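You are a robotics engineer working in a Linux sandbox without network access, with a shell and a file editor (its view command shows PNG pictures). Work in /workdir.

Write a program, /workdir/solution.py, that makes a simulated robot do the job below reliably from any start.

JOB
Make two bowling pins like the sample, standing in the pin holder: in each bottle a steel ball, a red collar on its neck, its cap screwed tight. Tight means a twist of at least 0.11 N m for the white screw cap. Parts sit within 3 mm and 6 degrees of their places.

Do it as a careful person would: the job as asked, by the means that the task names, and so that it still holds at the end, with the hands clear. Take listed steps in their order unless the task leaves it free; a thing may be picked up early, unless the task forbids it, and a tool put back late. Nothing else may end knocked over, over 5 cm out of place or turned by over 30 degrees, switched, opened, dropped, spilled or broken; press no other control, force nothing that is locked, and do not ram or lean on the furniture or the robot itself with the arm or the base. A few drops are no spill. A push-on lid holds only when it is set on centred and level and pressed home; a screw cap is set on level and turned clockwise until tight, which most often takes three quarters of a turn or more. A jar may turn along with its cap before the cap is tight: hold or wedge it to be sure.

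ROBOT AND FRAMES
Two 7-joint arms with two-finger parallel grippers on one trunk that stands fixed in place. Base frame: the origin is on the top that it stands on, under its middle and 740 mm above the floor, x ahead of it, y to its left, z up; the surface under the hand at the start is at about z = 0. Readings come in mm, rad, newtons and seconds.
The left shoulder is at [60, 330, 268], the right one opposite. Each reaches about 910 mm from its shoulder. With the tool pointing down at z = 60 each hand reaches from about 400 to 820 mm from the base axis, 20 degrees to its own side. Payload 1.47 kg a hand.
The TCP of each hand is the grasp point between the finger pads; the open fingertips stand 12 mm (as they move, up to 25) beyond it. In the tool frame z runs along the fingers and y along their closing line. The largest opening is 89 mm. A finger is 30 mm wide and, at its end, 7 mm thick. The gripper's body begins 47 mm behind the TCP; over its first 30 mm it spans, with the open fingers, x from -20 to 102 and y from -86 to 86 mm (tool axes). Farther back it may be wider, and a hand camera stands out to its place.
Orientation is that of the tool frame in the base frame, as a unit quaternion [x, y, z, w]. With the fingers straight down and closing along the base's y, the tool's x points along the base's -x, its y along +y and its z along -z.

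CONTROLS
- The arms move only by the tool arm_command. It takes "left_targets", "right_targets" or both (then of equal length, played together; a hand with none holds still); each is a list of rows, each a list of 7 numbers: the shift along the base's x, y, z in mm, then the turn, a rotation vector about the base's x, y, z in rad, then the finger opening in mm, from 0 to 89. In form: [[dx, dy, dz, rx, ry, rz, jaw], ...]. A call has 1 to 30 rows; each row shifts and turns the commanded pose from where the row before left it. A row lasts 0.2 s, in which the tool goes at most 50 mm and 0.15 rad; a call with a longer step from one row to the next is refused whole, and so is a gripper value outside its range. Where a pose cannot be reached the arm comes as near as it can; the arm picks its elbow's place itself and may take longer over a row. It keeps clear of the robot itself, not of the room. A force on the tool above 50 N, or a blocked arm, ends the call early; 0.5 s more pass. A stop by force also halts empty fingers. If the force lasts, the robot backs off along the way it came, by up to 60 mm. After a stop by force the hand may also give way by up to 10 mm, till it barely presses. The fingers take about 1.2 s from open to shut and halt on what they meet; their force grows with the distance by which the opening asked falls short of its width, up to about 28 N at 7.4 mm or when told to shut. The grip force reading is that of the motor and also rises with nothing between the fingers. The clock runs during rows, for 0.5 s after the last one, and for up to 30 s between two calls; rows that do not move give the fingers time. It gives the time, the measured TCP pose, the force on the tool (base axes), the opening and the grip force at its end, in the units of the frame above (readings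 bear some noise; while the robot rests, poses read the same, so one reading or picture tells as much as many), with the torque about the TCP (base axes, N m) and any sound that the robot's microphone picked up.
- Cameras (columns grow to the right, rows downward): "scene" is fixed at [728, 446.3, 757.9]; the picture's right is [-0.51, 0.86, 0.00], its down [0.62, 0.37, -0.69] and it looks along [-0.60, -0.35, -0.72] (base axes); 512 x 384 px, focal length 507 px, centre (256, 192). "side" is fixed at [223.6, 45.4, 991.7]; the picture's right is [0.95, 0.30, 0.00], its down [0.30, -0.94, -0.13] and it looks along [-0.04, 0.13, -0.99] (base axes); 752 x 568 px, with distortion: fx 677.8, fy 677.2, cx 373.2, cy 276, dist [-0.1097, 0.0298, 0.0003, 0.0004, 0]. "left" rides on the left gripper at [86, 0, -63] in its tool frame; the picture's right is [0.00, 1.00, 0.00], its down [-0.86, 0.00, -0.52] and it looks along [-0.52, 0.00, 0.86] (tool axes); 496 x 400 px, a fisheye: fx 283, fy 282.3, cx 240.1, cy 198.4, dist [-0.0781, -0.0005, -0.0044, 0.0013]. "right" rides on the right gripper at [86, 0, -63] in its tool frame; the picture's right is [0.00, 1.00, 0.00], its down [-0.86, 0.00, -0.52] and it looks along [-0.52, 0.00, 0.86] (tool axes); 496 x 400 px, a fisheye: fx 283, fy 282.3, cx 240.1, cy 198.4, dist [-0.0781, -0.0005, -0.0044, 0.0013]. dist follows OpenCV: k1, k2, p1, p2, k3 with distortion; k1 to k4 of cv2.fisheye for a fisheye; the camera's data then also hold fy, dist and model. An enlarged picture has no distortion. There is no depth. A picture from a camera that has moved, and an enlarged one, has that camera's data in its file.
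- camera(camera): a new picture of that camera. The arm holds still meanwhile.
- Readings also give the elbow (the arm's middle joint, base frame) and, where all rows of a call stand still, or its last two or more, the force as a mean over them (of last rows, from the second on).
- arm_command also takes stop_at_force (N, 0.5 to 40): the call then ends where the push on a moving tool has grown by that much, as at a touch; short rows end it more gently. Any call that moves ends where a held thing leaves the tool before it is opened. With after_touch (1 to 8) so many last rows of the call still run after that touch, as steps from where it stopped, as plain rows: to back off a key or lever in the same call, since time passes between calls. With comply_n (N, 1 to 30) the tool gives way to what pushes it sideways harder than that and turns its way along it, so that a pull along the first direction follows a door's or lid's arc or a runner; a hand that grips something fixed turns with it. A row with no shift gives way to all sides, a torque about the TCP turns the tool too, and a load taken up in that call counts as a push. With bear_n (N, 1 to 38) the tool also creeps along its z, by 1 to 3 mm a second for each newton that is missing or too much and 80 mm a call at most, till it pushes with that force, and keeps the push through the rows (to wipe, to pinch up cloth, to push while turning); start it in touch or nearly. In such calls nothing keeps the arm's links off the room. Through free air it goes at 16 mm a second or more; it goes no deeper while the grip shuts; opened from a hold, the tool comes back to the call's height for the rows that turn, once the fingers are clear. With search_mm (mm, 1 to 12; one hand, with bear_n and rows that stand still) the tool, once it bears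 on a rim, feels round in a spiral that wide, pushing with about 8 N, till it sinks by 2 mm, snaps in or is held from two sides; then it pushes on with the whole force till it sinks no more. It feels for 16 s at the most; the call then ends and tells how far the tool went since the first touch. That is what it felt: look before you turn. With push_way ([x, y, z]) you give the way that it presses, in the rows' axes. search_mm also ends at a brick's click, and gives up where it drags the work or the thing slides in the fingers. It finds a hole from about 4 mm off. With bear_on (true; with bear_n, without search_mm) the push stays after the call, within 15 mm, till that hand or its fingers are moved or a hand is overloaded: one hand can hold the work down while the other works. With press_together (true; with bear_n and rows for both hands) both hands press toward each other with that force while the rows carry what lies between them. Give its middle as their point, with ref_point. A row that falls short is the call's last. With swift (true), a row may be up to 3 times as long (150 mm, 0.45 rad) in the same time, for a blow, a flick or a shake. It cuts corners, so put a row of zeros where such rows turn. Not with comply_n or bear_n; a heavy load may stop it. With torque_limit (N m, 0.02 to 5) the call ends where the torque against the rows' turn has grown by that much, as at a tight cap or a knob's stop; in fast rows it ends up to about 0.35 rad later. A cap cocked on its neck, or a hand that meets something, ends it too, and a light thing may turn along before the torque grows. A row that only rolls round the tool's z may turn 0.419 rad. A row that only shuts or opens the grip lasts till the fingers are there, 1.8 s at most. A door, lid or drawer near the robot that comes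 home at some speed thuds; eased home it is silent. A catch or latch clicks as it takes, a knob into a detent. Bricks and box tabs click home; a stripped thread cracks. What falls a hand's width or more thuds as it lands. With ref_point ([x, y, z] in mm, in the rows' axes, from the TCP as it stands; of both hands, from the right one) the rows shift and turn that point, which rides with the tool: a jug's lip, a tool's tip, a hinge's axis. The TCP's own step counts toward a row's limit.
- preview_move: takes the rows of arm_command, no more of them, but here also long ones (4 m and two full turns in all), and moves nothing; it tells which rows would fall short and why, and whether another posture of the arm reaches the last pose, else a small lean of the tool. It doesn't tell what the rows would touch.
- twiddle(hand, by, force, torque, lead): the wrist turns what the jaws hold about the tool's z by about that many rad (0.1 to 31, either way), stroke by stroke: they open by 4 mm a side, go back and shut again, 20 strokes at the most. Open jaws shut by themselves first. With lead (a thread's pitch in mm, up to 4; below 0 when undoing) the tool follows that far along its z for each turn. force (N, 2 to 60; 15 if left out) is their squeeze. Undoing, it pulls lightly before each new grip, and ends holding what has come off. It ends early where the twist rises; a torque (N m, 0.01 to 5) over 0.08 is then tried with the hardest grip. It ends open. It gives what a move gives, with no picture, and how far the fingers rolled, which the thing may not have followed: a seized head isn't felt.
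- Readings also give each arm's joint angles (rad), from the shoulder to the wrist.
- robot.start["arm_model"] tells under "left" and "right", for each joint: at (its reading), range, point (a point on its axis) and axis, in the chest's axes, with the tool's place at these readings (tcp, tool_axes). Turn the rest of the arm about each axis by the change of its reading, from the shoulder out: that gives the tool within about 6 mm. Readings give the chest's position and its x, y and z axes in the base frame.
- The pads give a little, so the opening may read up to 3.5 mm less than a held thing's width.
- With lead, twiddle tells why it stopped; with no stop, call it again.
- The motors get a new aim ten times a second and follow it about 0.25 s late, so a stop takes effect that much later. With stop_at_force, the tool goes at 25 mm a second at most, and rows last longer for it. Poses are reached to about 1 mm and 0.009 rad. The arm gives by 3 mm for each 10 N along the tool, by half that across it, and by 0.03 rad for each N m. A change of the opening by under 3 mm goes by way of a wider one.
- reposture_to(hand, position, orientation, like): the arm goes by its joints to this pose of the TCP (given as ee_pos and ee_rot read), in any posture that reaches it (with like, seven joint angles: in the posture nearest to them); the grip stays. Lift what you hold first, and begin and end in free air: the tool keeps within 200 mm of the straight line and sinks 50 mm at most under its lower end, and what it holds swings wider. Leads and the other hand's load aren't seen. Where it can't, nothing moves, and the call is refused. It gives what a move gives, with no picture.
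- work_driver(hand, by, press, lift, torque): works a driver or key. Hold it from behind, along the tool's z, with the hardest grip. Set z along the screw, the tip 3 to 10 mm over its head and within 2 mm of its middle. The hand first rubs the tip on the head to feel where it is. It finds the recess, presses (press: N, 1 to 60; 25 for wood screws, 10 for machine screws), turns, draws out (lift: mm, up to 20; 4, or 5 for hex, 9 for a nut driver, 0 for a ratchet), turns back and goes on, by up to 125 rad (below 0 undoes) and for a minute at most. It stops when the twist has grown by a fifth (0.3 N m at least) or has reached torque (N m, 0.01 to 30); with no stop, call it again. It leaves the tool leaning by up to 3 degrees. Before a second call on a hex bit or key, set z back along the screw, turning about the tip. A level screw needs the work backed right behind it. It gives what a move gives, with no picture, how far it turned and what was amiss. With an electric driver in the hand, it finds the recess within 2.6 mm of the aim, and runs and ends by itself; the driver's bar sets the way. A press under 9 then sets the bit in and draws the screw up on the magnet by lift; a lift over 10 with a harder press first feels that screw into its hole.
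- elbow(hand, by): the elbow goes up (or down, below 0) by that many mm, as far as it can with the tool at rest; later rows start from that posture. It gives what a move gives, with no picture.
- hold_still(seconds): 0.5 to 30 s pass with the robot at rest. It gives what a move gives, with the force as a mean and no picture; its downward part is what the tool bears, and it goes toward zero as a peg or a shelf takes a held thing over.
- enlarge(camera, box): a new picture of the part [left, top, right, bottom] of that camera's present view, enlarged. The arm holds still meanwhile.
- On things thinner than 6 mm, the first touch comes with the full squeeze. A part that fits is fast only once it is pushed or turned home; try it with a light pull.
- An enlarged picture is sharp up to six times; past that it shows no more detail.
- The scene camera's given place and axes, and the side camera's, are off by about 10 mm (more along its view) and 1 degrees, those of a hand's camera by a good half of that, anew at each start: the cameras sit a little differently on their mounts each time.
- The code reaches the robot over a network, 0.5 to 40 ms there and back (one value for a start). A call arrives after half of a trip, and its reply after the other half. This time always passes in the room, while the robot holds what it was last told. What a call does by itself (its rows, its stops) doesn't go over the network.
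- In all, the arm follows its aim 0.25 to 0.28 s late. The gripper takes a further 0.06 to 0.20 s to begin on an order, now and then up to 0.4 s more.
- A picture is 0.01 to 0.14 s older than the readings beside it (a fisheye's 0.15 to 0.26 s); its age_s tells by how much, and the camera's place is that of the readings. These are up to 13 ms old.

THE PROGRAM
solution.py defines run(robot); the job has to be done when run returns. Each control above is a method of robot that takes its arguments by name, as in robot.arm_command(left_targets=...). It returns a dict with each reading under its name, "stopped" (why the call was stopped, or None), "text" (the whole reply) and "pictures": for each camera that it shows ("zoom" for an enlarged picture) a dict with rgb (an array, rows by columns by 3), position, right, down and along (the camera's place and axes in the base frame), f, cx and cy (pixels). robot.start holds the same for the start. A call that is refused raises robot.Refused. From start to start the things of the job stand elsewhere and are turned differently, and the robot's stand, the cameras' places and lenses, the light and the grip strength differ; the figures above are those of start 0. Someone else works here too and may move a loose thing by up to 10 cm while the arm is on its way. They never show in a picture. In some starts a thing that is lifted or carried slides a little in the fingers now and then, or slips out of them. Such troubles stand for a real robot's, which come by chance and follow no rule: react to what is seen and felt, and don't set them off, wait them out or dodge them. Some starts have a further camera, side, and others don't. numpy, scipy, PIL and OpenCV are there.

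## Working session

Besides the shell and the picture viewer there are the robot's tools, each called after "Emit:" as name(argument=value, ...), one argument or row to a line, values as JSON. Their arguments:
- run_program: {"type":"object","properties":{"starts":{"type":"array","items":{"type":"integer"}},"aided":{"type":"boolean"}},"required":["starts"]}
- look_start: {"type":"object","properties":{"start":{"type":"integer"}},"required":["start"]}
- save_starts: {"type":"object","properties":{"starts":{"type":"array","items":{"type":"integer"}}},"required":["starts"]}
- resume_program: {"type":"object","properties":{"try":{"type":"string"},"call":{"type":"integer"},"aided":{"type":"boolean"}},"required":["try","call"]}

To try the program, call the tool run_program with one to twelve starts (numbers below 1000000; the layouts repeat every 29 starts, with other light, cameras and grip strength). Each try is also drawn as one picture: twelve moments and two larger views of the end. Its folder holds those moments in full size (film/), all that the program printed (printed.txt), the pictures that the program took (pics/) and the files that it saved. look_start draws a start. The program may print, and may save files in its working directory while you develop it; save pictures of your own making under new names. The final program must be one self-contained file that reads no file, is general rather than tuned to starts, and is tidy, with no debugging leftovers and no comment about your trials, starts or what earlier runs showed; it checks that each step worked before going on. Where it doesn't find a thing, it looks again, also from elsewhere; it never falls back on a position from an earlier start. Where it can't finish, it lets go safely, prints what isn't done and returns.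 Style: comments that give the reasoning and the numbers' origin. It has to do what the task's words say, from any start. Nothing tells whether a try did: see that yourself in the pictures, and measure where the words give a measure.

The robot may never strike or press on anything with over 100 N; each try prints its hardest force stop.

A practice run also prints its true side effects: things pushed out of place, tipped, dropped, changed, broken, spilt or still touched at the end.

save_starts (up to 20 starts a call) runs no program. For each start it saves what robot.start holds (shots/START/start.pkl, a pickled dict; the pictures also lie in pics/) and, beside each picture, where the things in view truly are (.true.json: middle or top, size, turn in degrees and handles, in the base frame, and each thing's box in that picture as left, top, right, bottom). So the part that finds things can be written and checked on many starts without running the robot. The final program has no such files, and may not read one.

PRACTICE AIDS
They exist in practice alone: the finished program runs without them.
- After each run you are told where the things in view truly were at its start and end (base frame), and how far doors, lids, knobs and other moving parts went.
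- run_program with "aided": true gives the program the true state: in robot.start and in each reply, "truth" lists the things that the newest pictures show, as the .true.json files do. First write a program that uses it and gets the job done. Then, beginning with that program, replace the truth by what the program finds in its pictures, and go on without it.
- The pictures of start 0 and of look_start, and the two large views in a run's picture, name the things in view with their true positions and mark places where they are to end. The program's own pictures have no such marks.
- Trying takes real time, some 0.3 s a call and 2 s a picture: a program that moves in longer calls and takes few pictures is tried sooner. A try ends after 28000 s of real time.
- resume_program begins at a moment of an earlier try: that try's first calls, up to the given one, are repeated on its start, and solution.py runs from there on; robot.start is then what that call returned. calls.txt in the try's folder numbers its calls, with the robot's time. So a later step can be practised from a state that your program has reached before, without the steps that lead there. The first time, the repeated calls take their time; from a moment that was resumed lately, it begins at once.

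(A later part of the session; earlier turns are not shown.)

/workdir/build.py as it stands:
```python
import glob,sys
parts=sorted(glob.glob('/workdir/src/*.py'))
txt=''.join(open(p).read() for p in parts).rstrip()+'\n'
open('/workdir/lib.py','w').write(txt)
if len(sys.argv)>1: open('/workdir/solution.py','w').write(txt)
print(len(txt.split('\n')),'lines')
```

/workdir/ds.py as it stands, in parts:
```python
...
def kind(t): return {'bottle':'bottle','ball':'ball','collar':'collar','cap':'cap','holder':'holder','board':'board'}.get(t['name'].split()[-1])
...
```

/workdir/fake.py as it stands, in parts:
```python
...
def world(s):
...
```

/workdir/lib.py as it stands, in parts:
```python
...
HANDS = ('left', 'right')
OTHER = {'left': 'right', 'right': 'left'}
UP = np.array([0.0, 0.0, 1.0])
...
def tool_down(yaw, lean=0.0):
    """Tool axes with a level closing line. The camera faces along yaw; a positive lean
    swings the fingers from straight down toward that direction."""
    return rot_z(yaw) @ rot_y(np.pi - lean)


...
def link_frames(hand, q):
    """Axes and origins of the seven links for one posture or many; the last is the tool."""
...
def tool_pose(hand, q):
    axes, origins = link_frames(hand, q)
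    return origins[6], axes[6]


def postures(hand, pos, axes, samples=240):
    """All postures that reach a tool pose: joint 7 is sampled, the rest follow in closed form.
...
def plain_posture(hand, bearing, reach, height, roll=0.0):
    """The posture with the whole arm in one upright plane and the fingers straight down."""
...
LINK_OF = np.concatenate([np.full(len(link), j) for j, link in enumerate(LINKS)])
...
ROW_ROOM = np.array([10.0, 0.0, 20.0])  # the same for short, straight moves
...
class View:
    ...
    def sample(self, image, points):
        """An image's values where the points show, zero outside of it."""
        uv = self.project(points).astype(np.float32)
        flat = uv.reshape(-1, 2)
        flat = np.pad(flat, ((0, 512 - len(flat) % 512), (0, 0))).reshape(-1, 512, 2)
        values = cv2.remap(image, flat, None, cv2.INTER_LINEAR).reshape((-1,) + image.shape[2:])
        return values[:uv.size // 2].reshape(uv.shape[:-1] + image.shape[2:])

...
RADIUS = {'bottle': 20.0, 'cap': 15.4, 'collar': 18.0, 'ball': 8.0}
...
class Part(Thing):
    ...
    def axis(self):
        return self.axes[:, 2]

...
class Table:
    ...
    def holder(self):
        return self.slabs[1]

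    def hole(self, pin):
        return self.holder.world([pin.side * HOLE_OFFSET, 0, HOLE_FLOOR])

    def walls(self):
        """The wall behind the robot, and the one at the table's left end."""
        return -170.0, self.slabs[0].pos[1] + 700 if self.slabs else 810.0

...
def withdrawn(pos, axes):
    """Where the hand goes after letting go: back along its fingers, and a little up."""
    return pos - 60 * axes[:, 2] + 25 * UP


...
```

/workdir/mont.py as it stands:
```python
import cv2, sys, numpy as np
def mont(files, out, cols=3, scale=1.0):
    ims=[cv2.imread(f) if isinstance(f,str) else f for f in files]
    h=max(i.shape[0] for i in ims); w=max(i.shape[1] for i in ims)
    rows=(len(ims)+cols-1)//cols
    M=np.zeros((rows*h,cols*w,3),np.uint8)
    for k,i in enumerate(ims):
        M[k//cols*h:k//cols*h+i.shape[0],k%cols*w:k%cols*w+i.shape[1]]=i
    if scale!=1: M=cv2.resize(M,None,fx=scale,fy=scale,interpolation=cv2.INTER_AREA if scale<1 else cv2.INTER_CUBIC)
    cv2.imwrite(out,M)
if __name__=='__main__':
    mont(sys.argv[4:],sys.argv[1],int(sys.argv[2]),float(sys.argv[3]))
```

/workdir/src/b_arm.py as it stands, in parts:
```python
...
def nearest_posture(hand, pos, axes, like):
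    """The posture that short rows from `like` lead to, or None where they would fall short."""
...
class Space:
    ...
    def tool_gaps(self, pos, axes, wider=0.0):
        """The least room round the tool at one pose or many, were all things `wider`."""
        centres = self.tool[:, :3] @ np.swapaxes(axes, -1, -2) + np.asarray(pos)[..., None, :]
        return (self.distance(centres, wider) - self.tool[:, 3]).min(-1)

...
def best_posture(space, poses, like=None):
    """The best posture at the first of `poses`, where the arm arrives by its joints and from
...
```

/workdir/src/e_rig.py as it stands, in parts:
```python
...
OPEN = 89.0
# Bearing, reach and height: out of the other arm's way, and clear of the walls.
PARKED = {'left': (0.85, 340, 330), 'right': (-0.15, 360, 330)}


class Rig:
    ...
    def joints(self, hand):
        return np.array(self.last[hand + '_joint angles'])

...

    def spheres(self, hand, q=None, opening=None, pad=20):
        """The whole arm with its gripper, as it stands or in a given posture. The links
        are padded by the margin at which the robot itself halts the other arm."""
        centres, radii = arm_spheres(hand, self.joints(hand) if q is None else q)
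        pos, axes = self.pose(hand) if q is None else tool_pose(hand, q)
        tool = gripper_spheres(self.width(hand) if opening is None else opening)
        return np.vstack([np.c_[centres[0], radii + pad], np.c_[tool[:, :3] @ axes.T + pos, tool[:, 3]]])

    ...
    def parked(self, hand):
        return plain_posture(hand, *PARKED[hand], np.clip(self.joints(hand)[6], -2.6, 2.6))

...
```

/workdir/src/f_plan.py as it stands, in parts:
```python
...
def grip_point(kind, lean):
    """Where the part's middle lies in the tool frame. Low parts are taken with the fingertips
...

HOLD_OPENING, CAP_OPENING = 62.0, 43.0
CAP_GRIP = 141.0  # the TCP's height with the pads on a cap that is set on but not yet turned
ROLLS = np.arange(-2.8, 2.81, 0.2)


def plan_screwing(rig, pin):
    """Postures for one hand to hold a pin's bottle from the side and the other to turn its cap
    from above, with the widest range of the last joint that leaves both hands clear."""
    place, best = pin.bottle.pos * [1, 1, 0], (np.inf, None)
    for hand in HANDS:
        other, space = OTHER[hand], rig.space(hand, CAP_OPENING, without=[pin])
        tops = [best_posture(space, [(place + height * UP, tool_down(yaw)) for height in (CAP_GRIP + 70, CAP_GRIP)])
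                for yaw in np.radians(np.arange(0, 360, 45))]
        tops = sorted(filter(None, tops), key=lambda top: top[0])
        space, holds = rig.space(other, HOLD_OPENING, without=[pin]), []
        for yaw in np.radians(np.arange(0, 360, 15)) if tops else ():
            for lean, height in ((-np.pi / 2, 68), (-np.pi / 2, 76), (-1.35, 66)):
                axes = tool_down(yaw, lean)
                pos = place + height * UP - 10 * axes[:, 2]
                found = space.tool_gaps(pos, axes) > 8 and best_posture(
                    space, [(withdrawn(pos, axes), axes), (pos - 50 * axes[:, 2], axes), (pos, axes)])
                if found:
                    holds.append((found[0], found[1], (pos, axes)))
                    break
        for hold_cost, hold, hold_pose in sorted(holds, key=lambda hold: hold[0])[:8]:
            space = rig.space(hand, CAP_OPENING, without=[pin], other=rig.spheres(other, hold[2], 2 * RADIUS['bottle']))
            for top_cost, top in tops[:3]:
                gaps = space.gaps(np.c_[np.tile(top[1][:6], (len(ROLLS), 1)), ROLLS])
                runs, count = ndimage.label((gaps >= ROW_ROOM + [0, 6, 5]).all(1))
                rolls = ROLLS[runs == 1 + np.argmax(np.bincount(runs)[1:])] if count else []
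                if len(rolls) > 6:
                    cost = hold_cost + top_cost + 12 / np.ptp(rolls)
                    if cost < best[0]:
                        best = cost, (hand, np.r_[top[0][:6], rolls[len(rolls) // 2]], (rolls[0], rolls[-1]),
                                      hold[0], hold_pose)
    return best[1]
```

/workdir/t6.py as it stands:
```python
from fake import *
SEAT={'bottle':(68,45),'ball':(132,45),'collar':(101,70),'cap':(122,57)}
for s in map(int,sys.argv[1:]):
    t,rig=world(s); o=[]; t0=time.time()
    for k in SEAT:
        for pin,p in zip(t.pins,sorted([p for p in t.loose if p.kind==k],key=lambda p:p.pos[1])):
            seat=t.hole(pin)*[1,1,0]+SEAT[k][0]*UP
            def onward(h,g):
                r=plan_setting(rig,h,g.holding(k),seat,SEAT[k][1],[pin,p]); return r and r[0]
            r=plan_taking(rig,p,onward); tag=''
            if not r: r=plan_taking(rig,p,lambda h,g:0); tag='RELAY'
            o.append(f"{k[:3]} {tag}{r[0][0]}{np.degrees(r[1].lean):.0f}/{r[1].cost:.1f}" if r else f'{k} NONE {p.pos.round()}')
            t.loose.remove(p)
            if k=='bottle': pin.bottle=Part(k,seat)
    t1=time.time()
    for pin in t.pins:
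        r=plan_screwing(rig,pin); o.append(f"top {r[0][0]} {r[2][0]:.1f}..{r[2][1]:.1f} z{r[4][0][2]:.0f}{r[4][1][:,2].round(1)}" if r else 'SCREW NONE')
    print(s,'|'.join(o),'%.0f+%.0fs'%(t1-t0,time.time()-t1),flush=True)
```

```bash
cd /workdir && export OMP_NUM_THREADS=1 OPENBLAS_NUM_THREADS=1; cat > t11.py <<'EOF'
from fake import *
for s in (19,20):
    t,rig=world(s); print(s,'holder',t.holder.pos,'sample',t.sample.pos,[(p.kind[:3],p.pos.round().tolist(),p.axis.round(1).tolist() if p.tilt>.1 else '') for p in t.loose]); print(t.domes.round())
t,rig=world(11); print(t.holder.pos); t.loose=[]
for pin in t.pins: pin.bottle=Part('bottle',t.hole(pin)*[1,1,0]+68*UP)
pin=t.pins[1]; place=pin.bottle.pos*[1,1,0]
for hand in HANDS:
    space=rig.space(hand,CAP_OPENING,without=[pin])
    print(hand,'top',[ (b and round(b[0],1)) for b in [best_posture(space, [(place + height * UP, tool_down(yaw)) for height in (CAP_GRIP + 70, CAP_GRIP)]) for yaw in np.radians(np.arange(0, 360, 45))]])
    space=rig.space(hand,HOLD_OPENING,without=[pin])
    for lean,height in ((-np.pi / 2, 68), (-np.pi / 2, 76), (-1.35, 66),(-1.15,66),(1.35,76),(1.15,66),(0.9,66),(-0.9,66)):
        o=[]
        for yaw in np.radians(np.arange(0,360,15)):
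            axes=tool_down(yaw,lean); pos=place+height*UP-10*axes[:,2]
            g=space.tool_gaps(pos,axes)
            b=g>8 and best_posture(space, [(withdrawn(pos, axes), axes), (pos - 50 * axes[:, 2], axes), (pos, axes)])
            o.append('%.1f'%b[0] if b else '.' if g>8 else 'x')
        print(hand,round(lean,2),height,' '.join(o))
EOF
python3 t11.py
```

```text
19 holder [220. 210.   0.] sample [200.   5.  86.] [('bot', [341.0, 136.0, 62.0], ''), ('col', [110.0, 234.0, 5.0], ''), ('bot', [392.0, 253.0, 56.0], ''), ('col', [372.0, 375.0, 9.0], [0.2, 0.0, 1.0]), ('cap', [352.0, 309.0, 16.0], ''), ('cap', [286.0, 270.0, 16.0], ''), ('bal', [132.0, 44.0, 8.0], ''), ('bal', [381.0, 73.0, 8.0], '')]
[[ 261. -212.    0.   80.]
 [ 286.  641.    0.   80.]
 [ -24.  653.    0.   65.]
 [ -19.  586.    0.   65.]
 [ 331.  581.    0.   60.]
 [ 311. -269.    0.   56.]
 [ 361.  646.    0.   43.]
 [ 328.  703.    0.   42.]
 [  28.  686.    0.   39.]
 [  38.  558.    0.   39.]
 [  73.  553.    0.   35.]
 [ 103.  553.    0.   35.]
 [  63.  691.    0.   32.]
 [  96.  691.    0.   30.]
 [ 256. -137.    0.   29.]
 [ 231. -142.    0.   28.]
 [ 216.  613.    0.   26.]]
20 holder [220. 110.   0.] sample [200. -95.  86.] [('bot', [428.0, 41.0, 20.0], [-1.0, -0.2, 0.0]), ('col', [294.0, 336.0, 11.0], ''), ('bot', [415.0, -88.0, 56.0], ''), ('col', [57.0, 134.0, 5.0], ''), ('cap', [140.0, 188.0, 10.0], ''), ('cap', [402.0, 82.0, 10.0], ''), ('bal', [84.0, 135.0, 8.0], ''), ('bal', [148.0, -6.0, 8.0], '')]
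[[ 261. -312.    0.   80.]
 [ 286.  541.    0.   80.]
 [ -24.  553.    0.   65.]
 [ -19.  486.    0.   65.]
 [ 331.  481.    0.   60.]
 [ 311. -369.    0.   56.]
 [ 361.  546.    0.   43.]
 [ 328.  603.    0.   42.]
 [  28.  586.    0.   39.]
 [  38.  458.    0.   39.]
 [  73.  453.    0.   35.]
 [ 103.  453.    0.   35.]
 [  63.  591.    0.   32.]
 [  96.  591.    0.   30.]
 [ 256. -237.    0.   29.]
 [ 231. -242.    0.   28.]
 [ 216.  513.    0.   26.]]
[220. 260.   0.]
left top [None, 1.2, 2.8, 2.7, 2.5, 1.2, 2.8, None]
left -1.57 68 x x x x x x x x x x x x x x x x x x x x x x x x
left -1.57 76 x x x x x x x x x . . . . . x x x x x x x x x x
left -1.35 66 0.9 0.8 0.8 0.7 0.8 0.9 1.3 . . . . . . . x x x x x x x x x 1.0
left -1.15 66 1.1 1.0 1.0 0.9 1.0 1.1 1.8 . . . . . . . x x x x x x x x x 1.1
left 1.35 76 x x x x x x x x x x x x x x x x x x x x x x x x
left 1.15 66 x x x x x x x x x x x x x x x x x x x x x x x x
left 0.9 66 . x x x x x x x x x x x 0.1 0.2 0.4 0.5 0.3 0.4 0.7 . . . . .
left -0.9 66 1.4 1.3 1.3 1.1 0.9 0.9 1.0 . . . . . . x x x x x x x x x x x
right top [None, None, None, None, None, None, None, None]
right -1.57 68 x x x x x x x x x x x x x x x x x x x x x x x x
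right -1.57 76 x x x x x x x x x x x x x x x x x x x x x x x x
right -1.35 66 . . . . . . . x x x x x x x x x x x x x x x x .
right -1.15 66 . . . . . . . x x x x x x x x x x x x x x x x .
right 1.35 76 x x x x x x x x x x x x x x x x x x x x x x x x
right 1.15 66 x x x x x x x x x x x x x x x x x x x x x x x x
right 0.9 66 x x x x x x x x x x x x . . . . . . . x x x x x
right -0.9 66 . . . . . . . x x x x x x x x x x x x x x x x x
```

```bash
cd /workdir && ls shots/19/pics shots/20/pics shots/11/pics; python3 mont.py v/m.png 3 0.8 $(ls shots/{19,20,11}/pics/*scene.png) $(ls shots/{19,20,11}/pics/*side.png 2>/dev/null)
```

```text
shots/11/pics:
000_left.json
000_left.png
000_left.true.json
000_right.json
000_right.png
000_right.true.json
000_scene.json
000_scene.png
000_scene.true.json
000_side.json
000_side.png
000_side.true.json

shots/19/pics:
000_left.json
000_left.png
000_left.true.json
000_right.json
000_right.png
000_right.true.json
000_scene.json
000_scene.png
000_scene.true.json
000_side.json
000_side.png
000_side.true.json

shots/20/pics:
000_left.json
000_left.png
000_left.true.json
000_right.json
000_right.png
000_right.true.json
000_scene.json
000_scene.png
000_scene.true.json
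000_side.json
000_side.png
000_side.true.json
```

View /workdir/v/m.png

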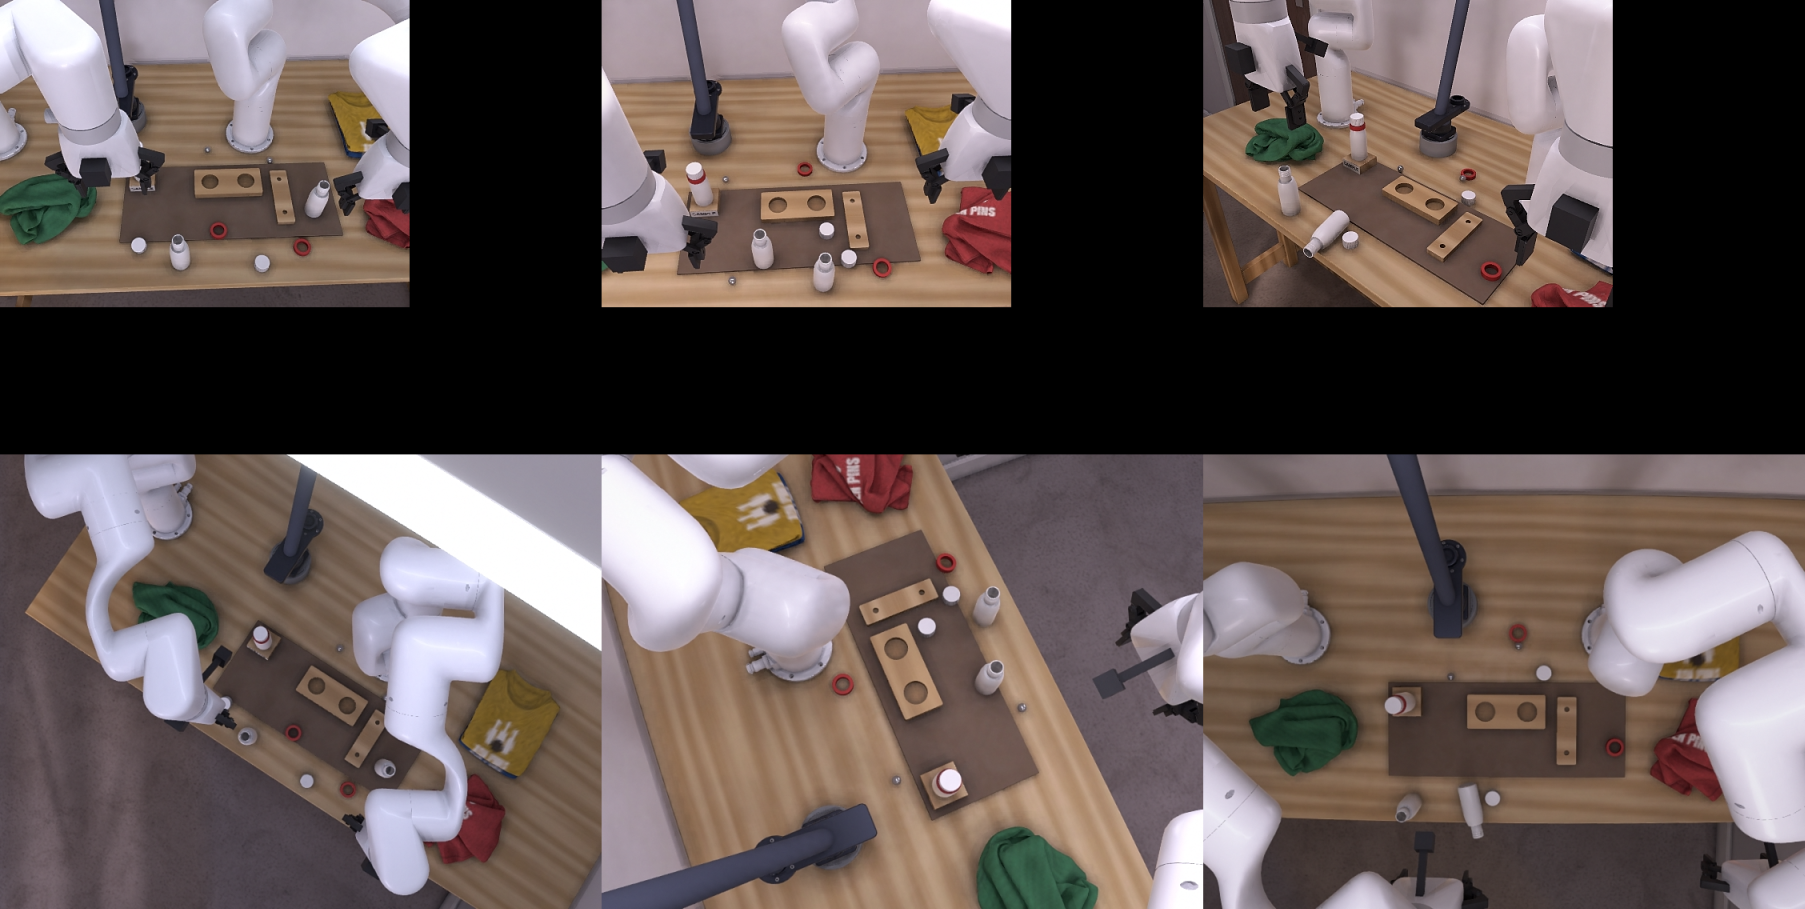

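```bash
cd /workdir && export OMP_NUM_THREADS=1 OPENBLAS_NUM_THREADS=1; python3 - <<'EOF'
from lib import *
np.set_printoptions(precision=2,suppress=True,linewidth=170)
for h,a in (('left',(0.85,340,330)),('right',(-0.15,360,330))):
    q=plain_posture(h,*a); print(h,q,tool_pose(h,q)[0])
q=plain_posture('left',0.85,340,330); p,A=tool_pose('left',q)
Q=postures('left',p,A,2000); Q=Q[abs(Q[:,4])<1]
for t in (-2.8,-2.6,-2.4,-2.2,1.2,1.5):
    i=np.argmin(abs(Q[:,0]-t)); print(Q[i], link_frames('left',Q[i])[1][3], tool_pose('left',Q[i])[0])
EOF
```

```text
left [-0.85 -0.47  0.    2.2   0.    1.42  0.  ] [284.39 585.44 330.  ]
right [-0.15 -0.4   0.    2.14  0.    1.4   0.  ] [ 415.96 -383.8   330.  ]
[-2.8   0.8   2.35  2.16 -0.54  1.61  0.56] [-102.3   427.49  497.69] [284.39 585.44 330.  ]
[-2.6   0.96  2.3   2.14 -0.67  1.73  0.7 ] [-108.88  477.79  463.56] [284.39 585.44 330.  ]
[-2.4   1.15  2.3   2.11 -0.8   1.89  0.85] [-100.42  530.12  419.07] [284.39 585.44 330.  ]
[-2.2   1.35  2.35  2.08 -0.92  2.08  1.  ] [-73.22 576.23 369.14] [284.39 585.44 330.  ]
[ 1.2   0.74 -2.39  2.17  0.48  1.56 -0.49] [154.13 185.58 510.67] [284.39 585.44 330.  ]
[ 1.5   0.6  -2.56  2.18  0.32  1.48 -0.32] [ 97.8  204.12 535.08] [284.39 585.44 330.  ]
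```

```bash
cd /workdir && export OMP_NUM_THREADS=1 OPENBLAS_NUM_THREADS=1; python3 - <<'EOF'
p='src/e_rig.py'; s=open(p).read()
s=s.replace('''# Bearing, reach and height: out of the other arm's way, and clear of the walls.
PARKED = {'left': (0.85, 340, 330), 'right': (-0.15, 360, 330)}
''','''# The first six joints of an idle arm: out of the other's way and clear of the walls. The left
# foot stands right by the work, so that shoulder's bulge is turned away from it.
PARKED = {'left': [-2.7, 0.05, 2.0, 1.9, 0, 1.25], 'right': [-0.15, -0.4, 0, 2.14, 0, 1.4]}
''')
s=s.replace("return plain_posture(hand, *PARKED[hand], np.clip(self.joints(hand)[6], -2.6, 2.6))","return np.r_[PARKED[hand], np.clip(self.joints(hand)[6], -2.6, 2.6)]")
open(p,'w').write(s)
p='src/f_plan.py'; s=open(p).read()
old=s[s.index('def plan_screwing'):]
new='''def plan_holding(space, place):
    """Ways to take a standing bottle from the side, below its shoulder: cost, the postures
    on the way in, and the tool's pose. Cheapest first."""
    holds = []
    for yaw in np.radians(np.arange(0, 360, 15)):
        for lean, height in ((-np.pi / 2, 68), (-np.pi / 2, 76), (-1.35, 66), (-1.15, 64)):
            axes = tool_down(yaw, lean)
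            pos = place + height * UP - 10 * axes[:, 2]
            found = space.tool_gaps(pos, axes) > 8 and best_posture(
                space, [(withdrawn(pos, axes), axes), (pos - 50 * axes[:, 2], axes), (pos, axes)])
            if found:
                holds.append((*found, (pos, axes)))
                break
    return sorted(holds, key=lambda hold: hold[0])


def plan_screwing(rig, pin):
    """One hand is to turn a pin's cap from above while the other holds its bottle. Gives the
    first hand, its posture, the range of its last joint that leaves both hands clear, and the
    other hand's posture and holding pose."""
    place, plans = pin.bottle.pos * [1, 1, 0], []
    for hand in HANDS:
        other, space = OTHER[hand], rig.space(hand, CAP_OPENING, without=[pin])
        tops = [best_posture(space, [(place + height * UP, tool_down(yaw)) for height in (CAP_GRIP + 70, CAP_GRIP)])
                for yaw in np.radians(np.arange(0, 360, 45))]
        for top_cost, top in sorted(filter(None, tops), key=lambda top: top[0])[:2]:
            links = np.vstack([rig.spheres(hand, rig.parked(hand))] + [rig.spheres(hand, q)[:len(LINK_OF)] for q in top])
            for hold_cost, hold, pose in plan_holding(rig.space(other, HOLD_OPENING, None, [pin], links), place)[:8]:
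                space = rig.space(hand, CAP_OPENING, None, [pin], rig.spheres(other, hold[2], 2 * RADIUS['bottle']))
                gaps = space.gaps(np.c_[np.tile(top[1][:6], (len(ROLLS), 1)), ROLLS])
                runs, count = ndimage.label((gaps >= ROW_ROOM + [0, 6, 5]).all(1))
                rolls = ROLLS[runs == 1 + np.argmax(np.bincount(runs)[1:])] if count else []
                if len(rolls) > 6:
                    above = np.r_[top[0][:6], rolls[len(rolls) // 2]]
                    plans.append((top_cost + hold_cost + 12 / np.ptp(rolls),
                                  (hand, above, (rolls[0], rolls[-1]), hold[0], pose)))
    return min(plans, key=lambda plan: plan[0])[1] if plans else None


'''
s=s.replace(old,new)
open(p,'w').write(s)
EOF
python3 build.py; sed -i 's/z{r\[4\]\[0\]\[2\]:.0f}{r\[4\]\[1\]\[:,2\].round(1)}/z{r[4][0][2]:.0f} y{np.degrees(np.arctan2(-r[4][1][1,2],-r[4][1][0,2])):.0f} q1={r[3][0]:.1f}/' t6.py; (python3 t6.py 11 19 9 0 > /tmp/a.txt 2>&1 &) ; python3 t6.py 12 14 3 20 > /tmp/b.txt 2>&1; sleep 5; cat /tmp/a.txt /tmp/b.txt | sort -n
```

```text
1186 lines
0 bot r0/0.0|bot r15/0.7|bal l0/0.0|bal r-30/1.0|col r0/0.1|col r0/0.0|cap l0/0.0|cap r0/0.0|top r -2.8..-0.8 z68 y-15 q1=0.0|top r -0.6..1.4 z68 y45 q1=-1.0 14+4s
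3 bot l0/0.0|bot r0/0.0|bal l0/0.0|bal r0/0.0|col r0/0.0|col l-15/0.2|cap r0/0.0|cap r0/0.0|top l -2.8..-0.8 z68 y15 q1=0.8|top r 0.2..2.2 z68 y-0 q1=-0.4 14+4s
9 bot r0/0.0|bot r0/0.0|bal r-15/0.3|bal r0/0.0|col r0/0.2|col l-15/0.3|cap l0/0.0|cap r0/0.0|top r 0.2..2.2 z68 y-0 q1=-0.2|top r -0.2..1.8 z68 y30 q1=-1.2 13+4s
11 bot r0/0.0|bot l-15/0.3|bal r15/0.7|bal l-45/3.8|col r0/0.0|col l0/0.0|cap r0/0.1|cap l0/0.0|top l -0.6..1.4 z68 y-30 q1=0.7|top r -0.2..1.8 z68 y30 q1=1.6 13+3s
12 bot r0/0.0|bot r15/0.7|bal l30/2.6|bal l15/0.7|col l-45/1.8|col l30/1.6|cap r0/0.0|cap l15/0.7|top r 0.6..2.6 z68 y-15 q1=1.4|SCREW NONE 17+2s
14 bot r0/0.0|bot l-15/0.3|bal l15/0.7|bal l-15/0.3|col l-15/0.3|col l15/0.7|cap r0/0.0|cap r0/0.0|top l -2.8..2.4 z76 y-165 q1=1.2|top r -0.8..1.2 z68 y60 q1=-1.6 14+4s
19 bot r0/0.0|bot r0/0.0|bal r0/0.5|bal r-15/0.3|col r15/2.1|col l-15/0.2|cap r15/0.7|cap r0/0.0|top r 0.0..2.0 z68 y15 q1=-0.7|top l -0.4..1.6 z68 y-15 q1=0.8 12+3s
20 bot r0/0.0|bottle NONE [428.  41.  20.]|bal r0/2.1|bal r0/1.2|col r0/0.0|col r0/0.0|cap r0/0.0|cap r0/0.5|top l -2.8..-0.8 z68 y15 q1=0.8|top r 0.2..2.2 z68 y-0 q1=-0.4 15+3s
```

```bash
cd /workdir && export OMP_NUM_THREADS=1 OPENBLAS_NUM_THREADS=1; cat > t11.py <<'EOF'
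from fake import *
print([(s,world(s)[0].holder.pos[:2].tolist()) for s in range(29)])
t,rig=world(12); print(t.holder.pos); t.loose=[]
for pin in t.pins: pin.bottle=Part('bottle',t.hole(pin)*[1,1,0]+68*UP)
pin=t.pins[1]; place=pin.bottle.pos*[1,1,0]
for hand in HANDS:
    space=rig.space(hand,CAP_OPENING,without=[pin])
    tops=[best_posture(space, [(place + height * UP, tool_down(yaw)) for height in (CAP_GRIP + 70, CAP_GRIP)]) for yaw in np.radians(np.arange(0, 360, 45))]
    print(hand,'top',[ (b and round(b[0],1)) for b in tops])
    for y in np.radians([0,90,180,270]):
        q=postures(hand,place+211*UP,tool_down(y)); 
        if len(q): g=space.gaps(q); i=g.min(1).argmax(); print(len(q),g[i],q[i])
    holds=plan_holding(rig.space(hand,HOLD_OPENING,None,[pin]),place)
    print(hand,'holds',[(round(h[0],1),h[2][1][:,2].round(1).tolist()) for h in holds])
EOF
python3 t11.py
```

```text
[(0, [270.0, 160.0]), (1, [270.0, 160.0]), (2, [270.0, 160.0]), (3, [220.0, 110.0]), (4, [270.0, 160.0]), (5, [270.0, 160.0]), (6, [220.0, 110.0]), (7, [270.0, 160.0]), (8, [270.0, 160.0]), (9, [220.0, 160.0]), (10, [270.0, 160.0]), (11, [220.0, 260.0]), (12, [220.0, 310.0]), (13, [220.0, 210.0]), (14, [270.0, 260.0]), (15, [220.0, 110.0]), (16, [270.0, 210.0]), (17, [220.0, 160.0]), (18, [270.0, 160.0]), (19, [220.0, 210.0]), (20, [220.0, 110.0]), (21, [270.0, 160.0]), (22, [270.0, 260.0]), (23, [270.0, 160.0]), (24, [220.0, 110.0]), (25, [220.0, 110.0]), (26, [270.0, 160.0]), (27, [270.0, 260.0]), (28, [220.0, 310.0])]
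[220. 310.   0.]
left top [None, 2.7, 2.9, 2.9, 1.6, 1.7, 6.3, 2.5]
325 [77.09 67.55  1.92] [ 2.41  0.59 -2.78  2.59 -2.92 -1.12 -0.52]
336 [76.51 78.89 35.04] [ 2.43  0.58 -2.79  2.59 -2.93 -1.12  1.06]
341 [77.01 67.55 48.64] [ 2.41  0.59 -2.78  2.59 -2.92 -1.12  2.62]
330 [76.58 78.89 34.99] [ 2.43  0.58 -2.79  2.59 -2.93 -1.12 -2.08]
left holds [(0.7, [-0.5, -0.8, -0.2]), (0.8, [-0.7, -0.7, -0.2]), (0.8, [-0.3, -0.9, -0.2]), (0.9, [-0.9, 0.3, -0.2]), (0.9, [-0.8, -0.5, -0.2]), (0.9, [-1.0, 0.0, -0.2]), (1.0, [-0.9, -0.3, -0.2]), (1.1, [-0.0, -1.0, -0.2]), (1.3, [0.3, -0.9, -0.2]), (1.6, [0.5, -0.8, -0.2])]
right top [None, None, None, None, None, None, None, None]
right holds []
```

```bash
cd /workdir && export OMP_NUM_THREADS=1 OPENBLAS_NUM_THREADS=1; python3 - <<'EOF'
p='src/f_plan.py'; s=open(p).read()
old=s[s.index('HOLD_OPENING, CAP_OPENING'):]
new='''HOLD_OPENING, CAP_OPENING = 62.0, 43.0


def plan_holding(space, place):
    """Ways to take a standing bottle from the side, below its shoulder: cost, the postures
    on the way in, and the tool's pose. Cheapest first."""
    holds = []
    for yaw in np.radians(np.arange(0, 360, 15)):
        for lean, height in ((-np.pi / 2, 68), (-np.pi / 2, 76), (-1.35, 66), (-1.15, 64)):
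            axes = tool_down(yaw, lean)
            pos = np.r_[place[:2], height] - 10 * axes[:, 2]
            found = space.tool_gaps(pos, axes) > 8 and best_posture(
                space, [(withdrawn(pos, axes), axes), (pos - 50 * axes[:, 2], axes), (pos, axes)])
            if found:
                holds.append((*found, (pos, axes)))
                break
    return sorted(holds, key=lambda hold: hold[0])


def cap_grip(cap, yaw, lean):
    axes = tool_down(yaw, lean)
    return cap - axes @ grip_point('cap', lean), axes


def sweep(hand, cap, yaw, lean, posture):
    """The yaws, to both sides of the given one, at which the arm reaches a cap, and its postures."""
    found = {yaw: posture}
    for step in (0.2, -0.2):
        at, q = yaw, posture
        while abs(at - yaw) < 3 and (q := nearest_posture(hand, *cap_grip(cap, at + step, lean), q)) is not None:
            at += step
            if q[3] > 0.75 and abs(q[6]) < 2.85:  # short of the straight elbow and the roll's ends
                found[at] = q
    return np.array(sorted(found)), np.array([found[at] for at in sorted(found)])


@dataclass
class Screwing:
    """One hand turns a cap from above, between two yaws, while the other holds the bottle."""
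    hand: str
    above: np.ndarray
    lean: float
    yaws: tuple
    beside: np.ndarray
    hold: tuple


def plan_screwing(rig, pin, cap):
    """The postures that give the longest strokes. At the end of its reach the tool has to lean."""
    for lean in (0.0, -0.25):
        plans = []
        for hand in HANDS:
            other, space, tops = OTHER[hand], rig.space(hand, CAP_OPENING, without=[pin]), []
            for yaw in np.radians(np.arange(0, 360, 30)):
                pos, axes = cap_grip(cap, yaw, lean)
                top = best_posture(space, [(pos - 65 * axes[:, 2], axes), (pos, axes)])
                tops += [(*top, yaw)] if top else []
            for top_cost, top, yaw in sorted(tops, key=lambda top: top[0])[:2]:
                yaws, turning = sweep(hand, cap, yaw, lean, top[1])
                links = np.vstack([rig.spheres(hand, rig.parked(hand))] + [rig.spheres(hand, q)[:len(LINK_OF)] for q in top])
                for hold_cost, hold, pose in plan_holding(rig.space(other, HOLD_OPENING, None, [pin], links), cap)[:8]:
                    space = rig.space(hand, CAP_OPENING, None, [pin], rig.spheres(other, hold[2], 2 * RADIUS['bottle']))
                    runs, count = ndimage.label((space.gaps(turning) >= ROW_ROOM + [0, 6, 5]).all(1))
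                    run = np.flatnonzero(runs == 1 + np.argmax(np.bincount(runs)[1:])) if count else []
                    if len(run) > 5:
                        pos, axes = cap_grip(cap, yaws[run[len(run) // 2]], lean)
                        above = nearest_posture(hand, pos - 65 * axes[:, 2], axes, turning[run[len(run) // 2]])
                        if above is not None:
                            plans.append((top_cost + hold_cost + 60 / len(run),
                                          Screwing(hand, above, lean, (yaws[run[0]], yaws[run[-1]]), hold[0], pose)))
        if plans:
            return min(plans, key=lambda plan: plan[0])[1]
    return None


'''
s=s.replace(old,new)
open(p,'w').write(s)
EOF
python3 build.py; cat > t12.py <<'EOF'
from fake import *
for s in map(int,sys.argv[1:]):
    t,rig=world(s); t.loose=[]; t0=time.time(); o=[]
    for pin in t.pins: pin.bottle=Part('bottle',t.hole(pin)*[1,1,0]+68*UP)
    for pin in t.pins:
        r=plan_screwing(rig,pin,pin.bottle.pos+54*UP)
        o.append(f"top {r.hand[0]} lean{r.lean} {np.ptp(r.yaws):.1f} {r.above.round(1)} hold z{r.hold[0][2]:.0f} {r.hold[1][:,2].round(1)} {r.beside.round(1)}" if r else 'NONE')
    print(s,t.holder.pos[:2],'%.0fs'%(time.time()-t0),*o,sep='\n  ')
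EOF
python3 t12.py 0 3 9 11 12 13 14 16
```

```text
1217 lines
0
  [270. 160.]
  4s
  top l lean0.0 2.0 [ 0.9 -0.6 -0.1  2.6 -0.1  1.1  0.6] hold z68 [-0.9  0.3 -0.2] [ 0.6  1.  -0.   1.3  0.9  1.9 -2.5]
  top r lean0.0 2.0 [ 1.4  0.4 -0.3  1.6  0.1  1.2  0.3] hold z68 [-0.7 -0.7 -0.2] [-1.   0.7  0.8  2.2  0.3  1.6 -2.5]
3
  [220. 110.]
  5s
  top l lean0.0 2.0 [ 0.9 -0.5  0.1  2.6  0.1  1.1  1.2] hold z68 [-0.9 -0.3 -0.2] [ 0.8  1.2  0.   0.9  0.7  2.3 -2.6]
  top r lean0.0 2.0 [ 1.4  0.2 -0.2  1.9  0.   1.1  1.3] hold z68 [-1.   0.  -0.2] [-0.4  0.9  0.8  1.9  0.   1.8 -2.5]
9
  [220. 160.]
  4s
  top r lean0.0 2.0 [ 1.3  0.  -0.1  2.1  0.   1.   1.5] hold z68 [-0.9  0.3 -0.2] [-0.   0.9  0.7  1.7  0.   2.  -2.5]
  top r lean0.0 2.0 [ 1.2  0.3  0.1  1.7 -0.   1.1  0.8] hold z68 [-0.8 -0.5 -0.2] [-1.2  1.   1.1  2.2 -0.   1.6 -2.3]
11
  [220. 260.]
  4s
  top l lean0.0 2.0 [ 1.2 -1.2 -0.5  2.8 -0.4  1.5  0.3] hold z68 [-0.7  0.7 -0.2] [ 0.6  0.6  0.2  2.   1.3  1.3 -2.6]
  top r lean0.0 2.0 [ 1.4  0.7 -0.1  1.1  0.1  1.3  0.5] hold z68 [-0.7 -0.7 -0.2] [ 1.5 -1.2 -1.9  2.2 -0.2  1.8 -2.2]
12
  [220. 310.]
  3s
  top r lean0.0 2.0 [ 1.4  0.5 -0.2  1.4  0.1  1.2  1.5] hold z68 [-0.9  0.3 -0.2] [ 1.4  1.7 -1.5  1.8  0.6  2.4  1.9]
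  NONE
13
  [220. 210.]
  5s
  top r lean0.0 2.0 [ 1.4  0.2 -0.2  1.9  0.   1.1  0.9] hold z68 [-0.9 -0.3 -0.2] [-0.7  0.8  0.9  2.1  0.1  1.7 -2.5]
  top l lean0.0 2.0 [ 1.2 -1.4 -0.5  2.9 -0.5  1.6  0.8] hold z68 [-0.9  0.3 -0.2] [ 0.8  1.2 -0.   0.9  1.1  1.9 -2.3]
14
  [270. 260.]
  5s
  top r lean0.0 2.0 [ 1.1  0.4  0.1  1.6 -0.1  1.2  1. ] hold z68 [-0.9 -0.3 -0.2] [-0.8  1.   1.   1.9 -0.1  1.9 -2.4]
  top r lean0.0 2.0 [ 1.4  0.8 -0.3  1.   0.2  1.4  0.1] hold z68 [-0.5 -0.8 -0.2] [-1.6  0.9  1.   2.2  0.   1.6 -2.4]
16
  [270. 210.]
  4s
  top l lean0.0 2.0 [ 0.5 -0.7  0.2  2.7  0.1  1.2 -0. ] hold z68 [-0.8  0.5 -0.2] [ 0.6  0.8 -0.   1.6  1.1  1.7 -2.5]
  top r lean0.0 2.0 [ 1.5  0.6 -0.3  1.4  0.2  1.2  0.3] hold z68 [-0.7 -0.7 -0.2] [-1.2  0.8  0.9  2.1  0.1  1.7 -2.5]
```

```bash
cd /workdir && export OMP_NUM_THREADS=1 OPENBLAS_NUM_THREADS=1; cat > t11.py <<'EOF'
from fake import *
t,rig=world(12); t.loose=[]
for pin in t.pins: pin.bottle=Part('bottle',t.hole(pin)*[1,1,0]+68*UP)
pin=t.pins[1]; cap=pin.bottle.pos+54*UP; hand='right'; other='left'
space=rig.space(hand,CAP_OPENING,without=[pin])
for lean in (-0.25,):
  for yaw in np.radians(np.arange(0, 360, 30)):
    pos, axes = cap_grip(cap, yaw, lean)
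    q=postures(hand,pos - 65 * axes[:, 2], axes)
    top = best_posture(space, [(pos - 65 * axes[:, 2], axes), (pos, axes)])
    print(round(np.degrees(yaw)),len(q),space.gaps(q)[space.gaps(q).min(1).argmax()] if len(q) else '',top and top[1][1])
    if top:
        yaws,turning=sweep(hand,cap,yaw,lean,top[1][1]); top=top[1]
        links = np.vstack([rig.spheres(hand, rig.parked(hand))] + [rig.spheres(hand, q)[:len(LINK_OF)] for q in top])
        H=plan_holding(rig.space(other, HOLD_OPENING, None, [pin], links), cap)
        print('   ',yaws[[0,-1]],len(H))
        for c,hold,pose in H[:8]:
            sp = rig.space(hand, CAP_OPENING, None, [pin], rig.spheres(other, hold[2], 2 * RADIUS['bottle']))
            g=sp.gaps(turning); print('      ',pose[1][:,2].round(1),''.join('.' if (x>=ROW_ROOM+[0,6,5]).all() else 'LTO'[np.argmin(x-ROW_ROOM-[0,6,5])] for x in g))
EOF
python3 t11.py | head -60
```

```text
0 0  None
30 0  None
60 0  None
90 0  None
120 0  None
150 0  None
180 57 [-29.62 -30.3  131.19] None
210 124 [ -9.62 -10.16 131.34] None
240 123 [ -4.87  -6.49 131.38] None
270 125 [ 22.23  14.65 131.38] None
300 126 [ 45.59  17.93 131.33] None
330 90 [ 90.8    1.07 131.19] None
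```

```bash
cd /workdir && export OMP_NUM_THREADS=1 OPENBLAS_NUM_THREADS=1; sed -i 's/opening=None, pad=20/opening=None, pad=16/' src/e_rig.py; python3 build.py; python3 t11.py | tail -22; python3 t12.py 12
```

```text
1217 lines
240 123 [  2.23  -2.49 131.38] None
270 125 [ 22.23  18.65 131.38] [ 1.33  0.7  -0.01  1.36  0.09  0.84 -0.3 ]
    [3.11 5.91] 10
       [-0.3 -0.9 -0.2] TTTTTTTTTTTTTTT
       [-0.8 -0.5 -0.2] TTTTTT....TTTTT
       [-0.7 -0.7 -0.2] TTTTT......TTTT
       [-0.5 -0.8 -0.2] TTTTT.......TTT
       [-0.9 -0.3 -0.2] TTTTT...TTTTTT.
       [-1.   0.  -0.2] TTTTT..TTTTT...
       [-0.  -1.  -0.2] TTTTTTTTTTTTTTT
       [-0.9  0.3 -0.2] TTTTTTTTTTT....
300 126 [ 45.59  21.93 131.33] [ 1.29  0.76  0.    1.25  0.22  0.97 -0.91]
    [3.04 6.04] 10
       [-0.3 -0.9 -0.2] TTTTTTTTTTTTTTTT
       [-0.5 -0.8 -0.2] TTTTTTTTTTTTTTTT
       [-0.  -1.  -0.2] TTTTTTTTTTTTTTTT
       [-0.7 -0.7 -0.2] TTTTTTTTTTTTTTTT
       [-0.8 -0.5 -0.2] TTTTTT....TTTTTT
       [-0.9 -0.3 -0.2] TTTTTT...TTTTT.T
       [-1.   0.  -0.2] TTTTTT.TTTTTT..T
       [ 0.3 -0.9 -0.2] TTTTTTTTTTTTTTTT
330 90 [ 94.23   5.07 131.19] None
12
  [220. 310.]
  5s
  top r lean0.0 2.0 [ 1.4  0.5 -0.2  1.4  0.1  1.2  1.5] hold z68 [-0.9  0.3 -0.2] [ 1.4  1.7 -1.5  1.8  0.6  2.4  1.9]
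  top r lean-0.25 1.2 [ 1.3  0.6 -0.   1.4  0.1  0.9 -0.3] hold z68 [-0.5 -0.8 -0.2] [ 1.4 -0.9 -2.1  2.2 -0.1  1.7 -2.4]
```

```bash
cd /workdir && export OMP_NUM_THREADS=1 OPENBLAS_NUM_THREADS=1; python3 - <<'EOF'
p='src/f_plan.py'; s=open(p).read()
s=s.replace("for lean, height in ((-np.pi / 2, 68), (-np.pi / 2, 76), (-1.35, 66), (-1.15, 64)):","for lean, height in ((-1.35, 57), (-1.35, 66), (-1.15, 64)):")
s=s.replace("np.r_[place[:2], height] - 10 * axes[:, 2]","np.r_[place[:2], height] - 13 * axes[:, 2]")
s=s.replace("if len(run) > 5:","if len(run) > 4:")
open(p,'w').write(s)
EOF
python3 build.py; python3 t12.py 0 3 9 11 12 13 14 16 | cut -c1-100
```

```text
1217 lines
0
  [270. 160.]
  4s
  top l lean0.0 2.2 [ 0.7 -0.6  0.1  2.6  0.   1.1  0.6] hold z60 [-0.9  0.3 -0.2] [ 0.6  1.   0.   
  top r lean0.0 2.0 [ 1.4  0.4 -0.3  1.6  0.1  1.2  0.3] hold z69 [-0.7 -0.7 -0.2] [-1.   0.7  0.8  
3
  [220. 110.]
  4s
  top l lean0.0 2.2 [ 1.1 -0.5 -0.   2.6 -0.   1.1  1.4] hold z60 [-0.9 -0.3 -0.2] [ 0.7  1.2  0.1  
  top r lean0.0 2.2 [ 1.4  0.2 -0.1  1.9  0.   1.1  1.1] hold z60 [-1.   0.  -0.2] [-0.4  0.9  0.8  
9
  [220. 160.]
  4s
  top r lean0.0 2.2 [ 1.2  0.   0.   2.1 -0.   1.   1.4] hold z60 [-0.9  0.3 -0.2] [-0.   1.   0.7  
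  top r lean0.0 2.2 [ 1.3  0.3 -0.   1.7  0.   1.1  0.9] hold z60 [-0.9 -0.3 -0.2] [-1.   1.3  1.2  
11
  [220. 260.]
  3s
  top r lean0.0 2.2 [ 1.5  0.4 -0.3  1.6  0.1  1.1  0.9] hold z60 [-0.9 -0.3 -0.2] [-1.1  1.6  1.3  
  top r lean0.0 2.2 [ 1.4  0.7 -0.2  1.1  0.1  1.3  0.9] hold z60 [-0.9 -0.3 -0.2] [ 1.9 -1.4 -1.9  
12
  [220. 310.]
  4s
  top r lean0.0 2.2 [ 1.3  0.5  0.1  1.4 -0.   1.2  1.4] hold z60 [-0.9  0.3 -0.2] [ 1.4  1.6 -1.4  
  top r lean-0.25 1.2 [ 1.3  0.6 -0.   1.4  0.1  0.9 -0.3] hold z69 [-0.5 -0.8 -0.2] [ 1.4 -0.9 -2.1
13
  [220. 210.]
  4s
  top r lean0.0 2.2 [ 1.4  0.2 -0.2  1.9  0.   1.1  0.9] hold z60 [-0.9 -0.3 -0.2] [-0.6  0.8  0.8  
  top r lean0.0 2.2 [ 1.3  0.5 -0.   1.5  0.   1.2  1. ] hold z60 [-0.9 -0.3 -0.2] [ 1.9 -1.6 -1.8  
14
  [270. 260.]
  4s
  top r lean0.0 2.2 [ 1.2  0.4 -0.   1.6  0.   1.2  0.9] hold z60 [-0.9 -0.3 -0.2] [-0.7  1.   0.9  
  top r lean0.0 2.0 [ 1.4  0.8 -0.3  1.   0.2  1.4  0.1] hold z69 [-0.5 -0.8 -0.2] [-1.6  0.9  1.   
16
  [270. 210.]
  4s
  top l lean0.0 2.2 [ 0.4 -0.7  0.3  2.7  0.2  1.2  0.3] hold z60 [-0.9  0.3 -0.2] [ 0.7  1.1 -0.   
  top r lean0.0 2.0 [ 1.5  0.6 -0.3  1.4  0.2  1.2  0.3] hold z69 [-0.7 -0.7 -0.2] [-1.1  0.7  0.8  
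```

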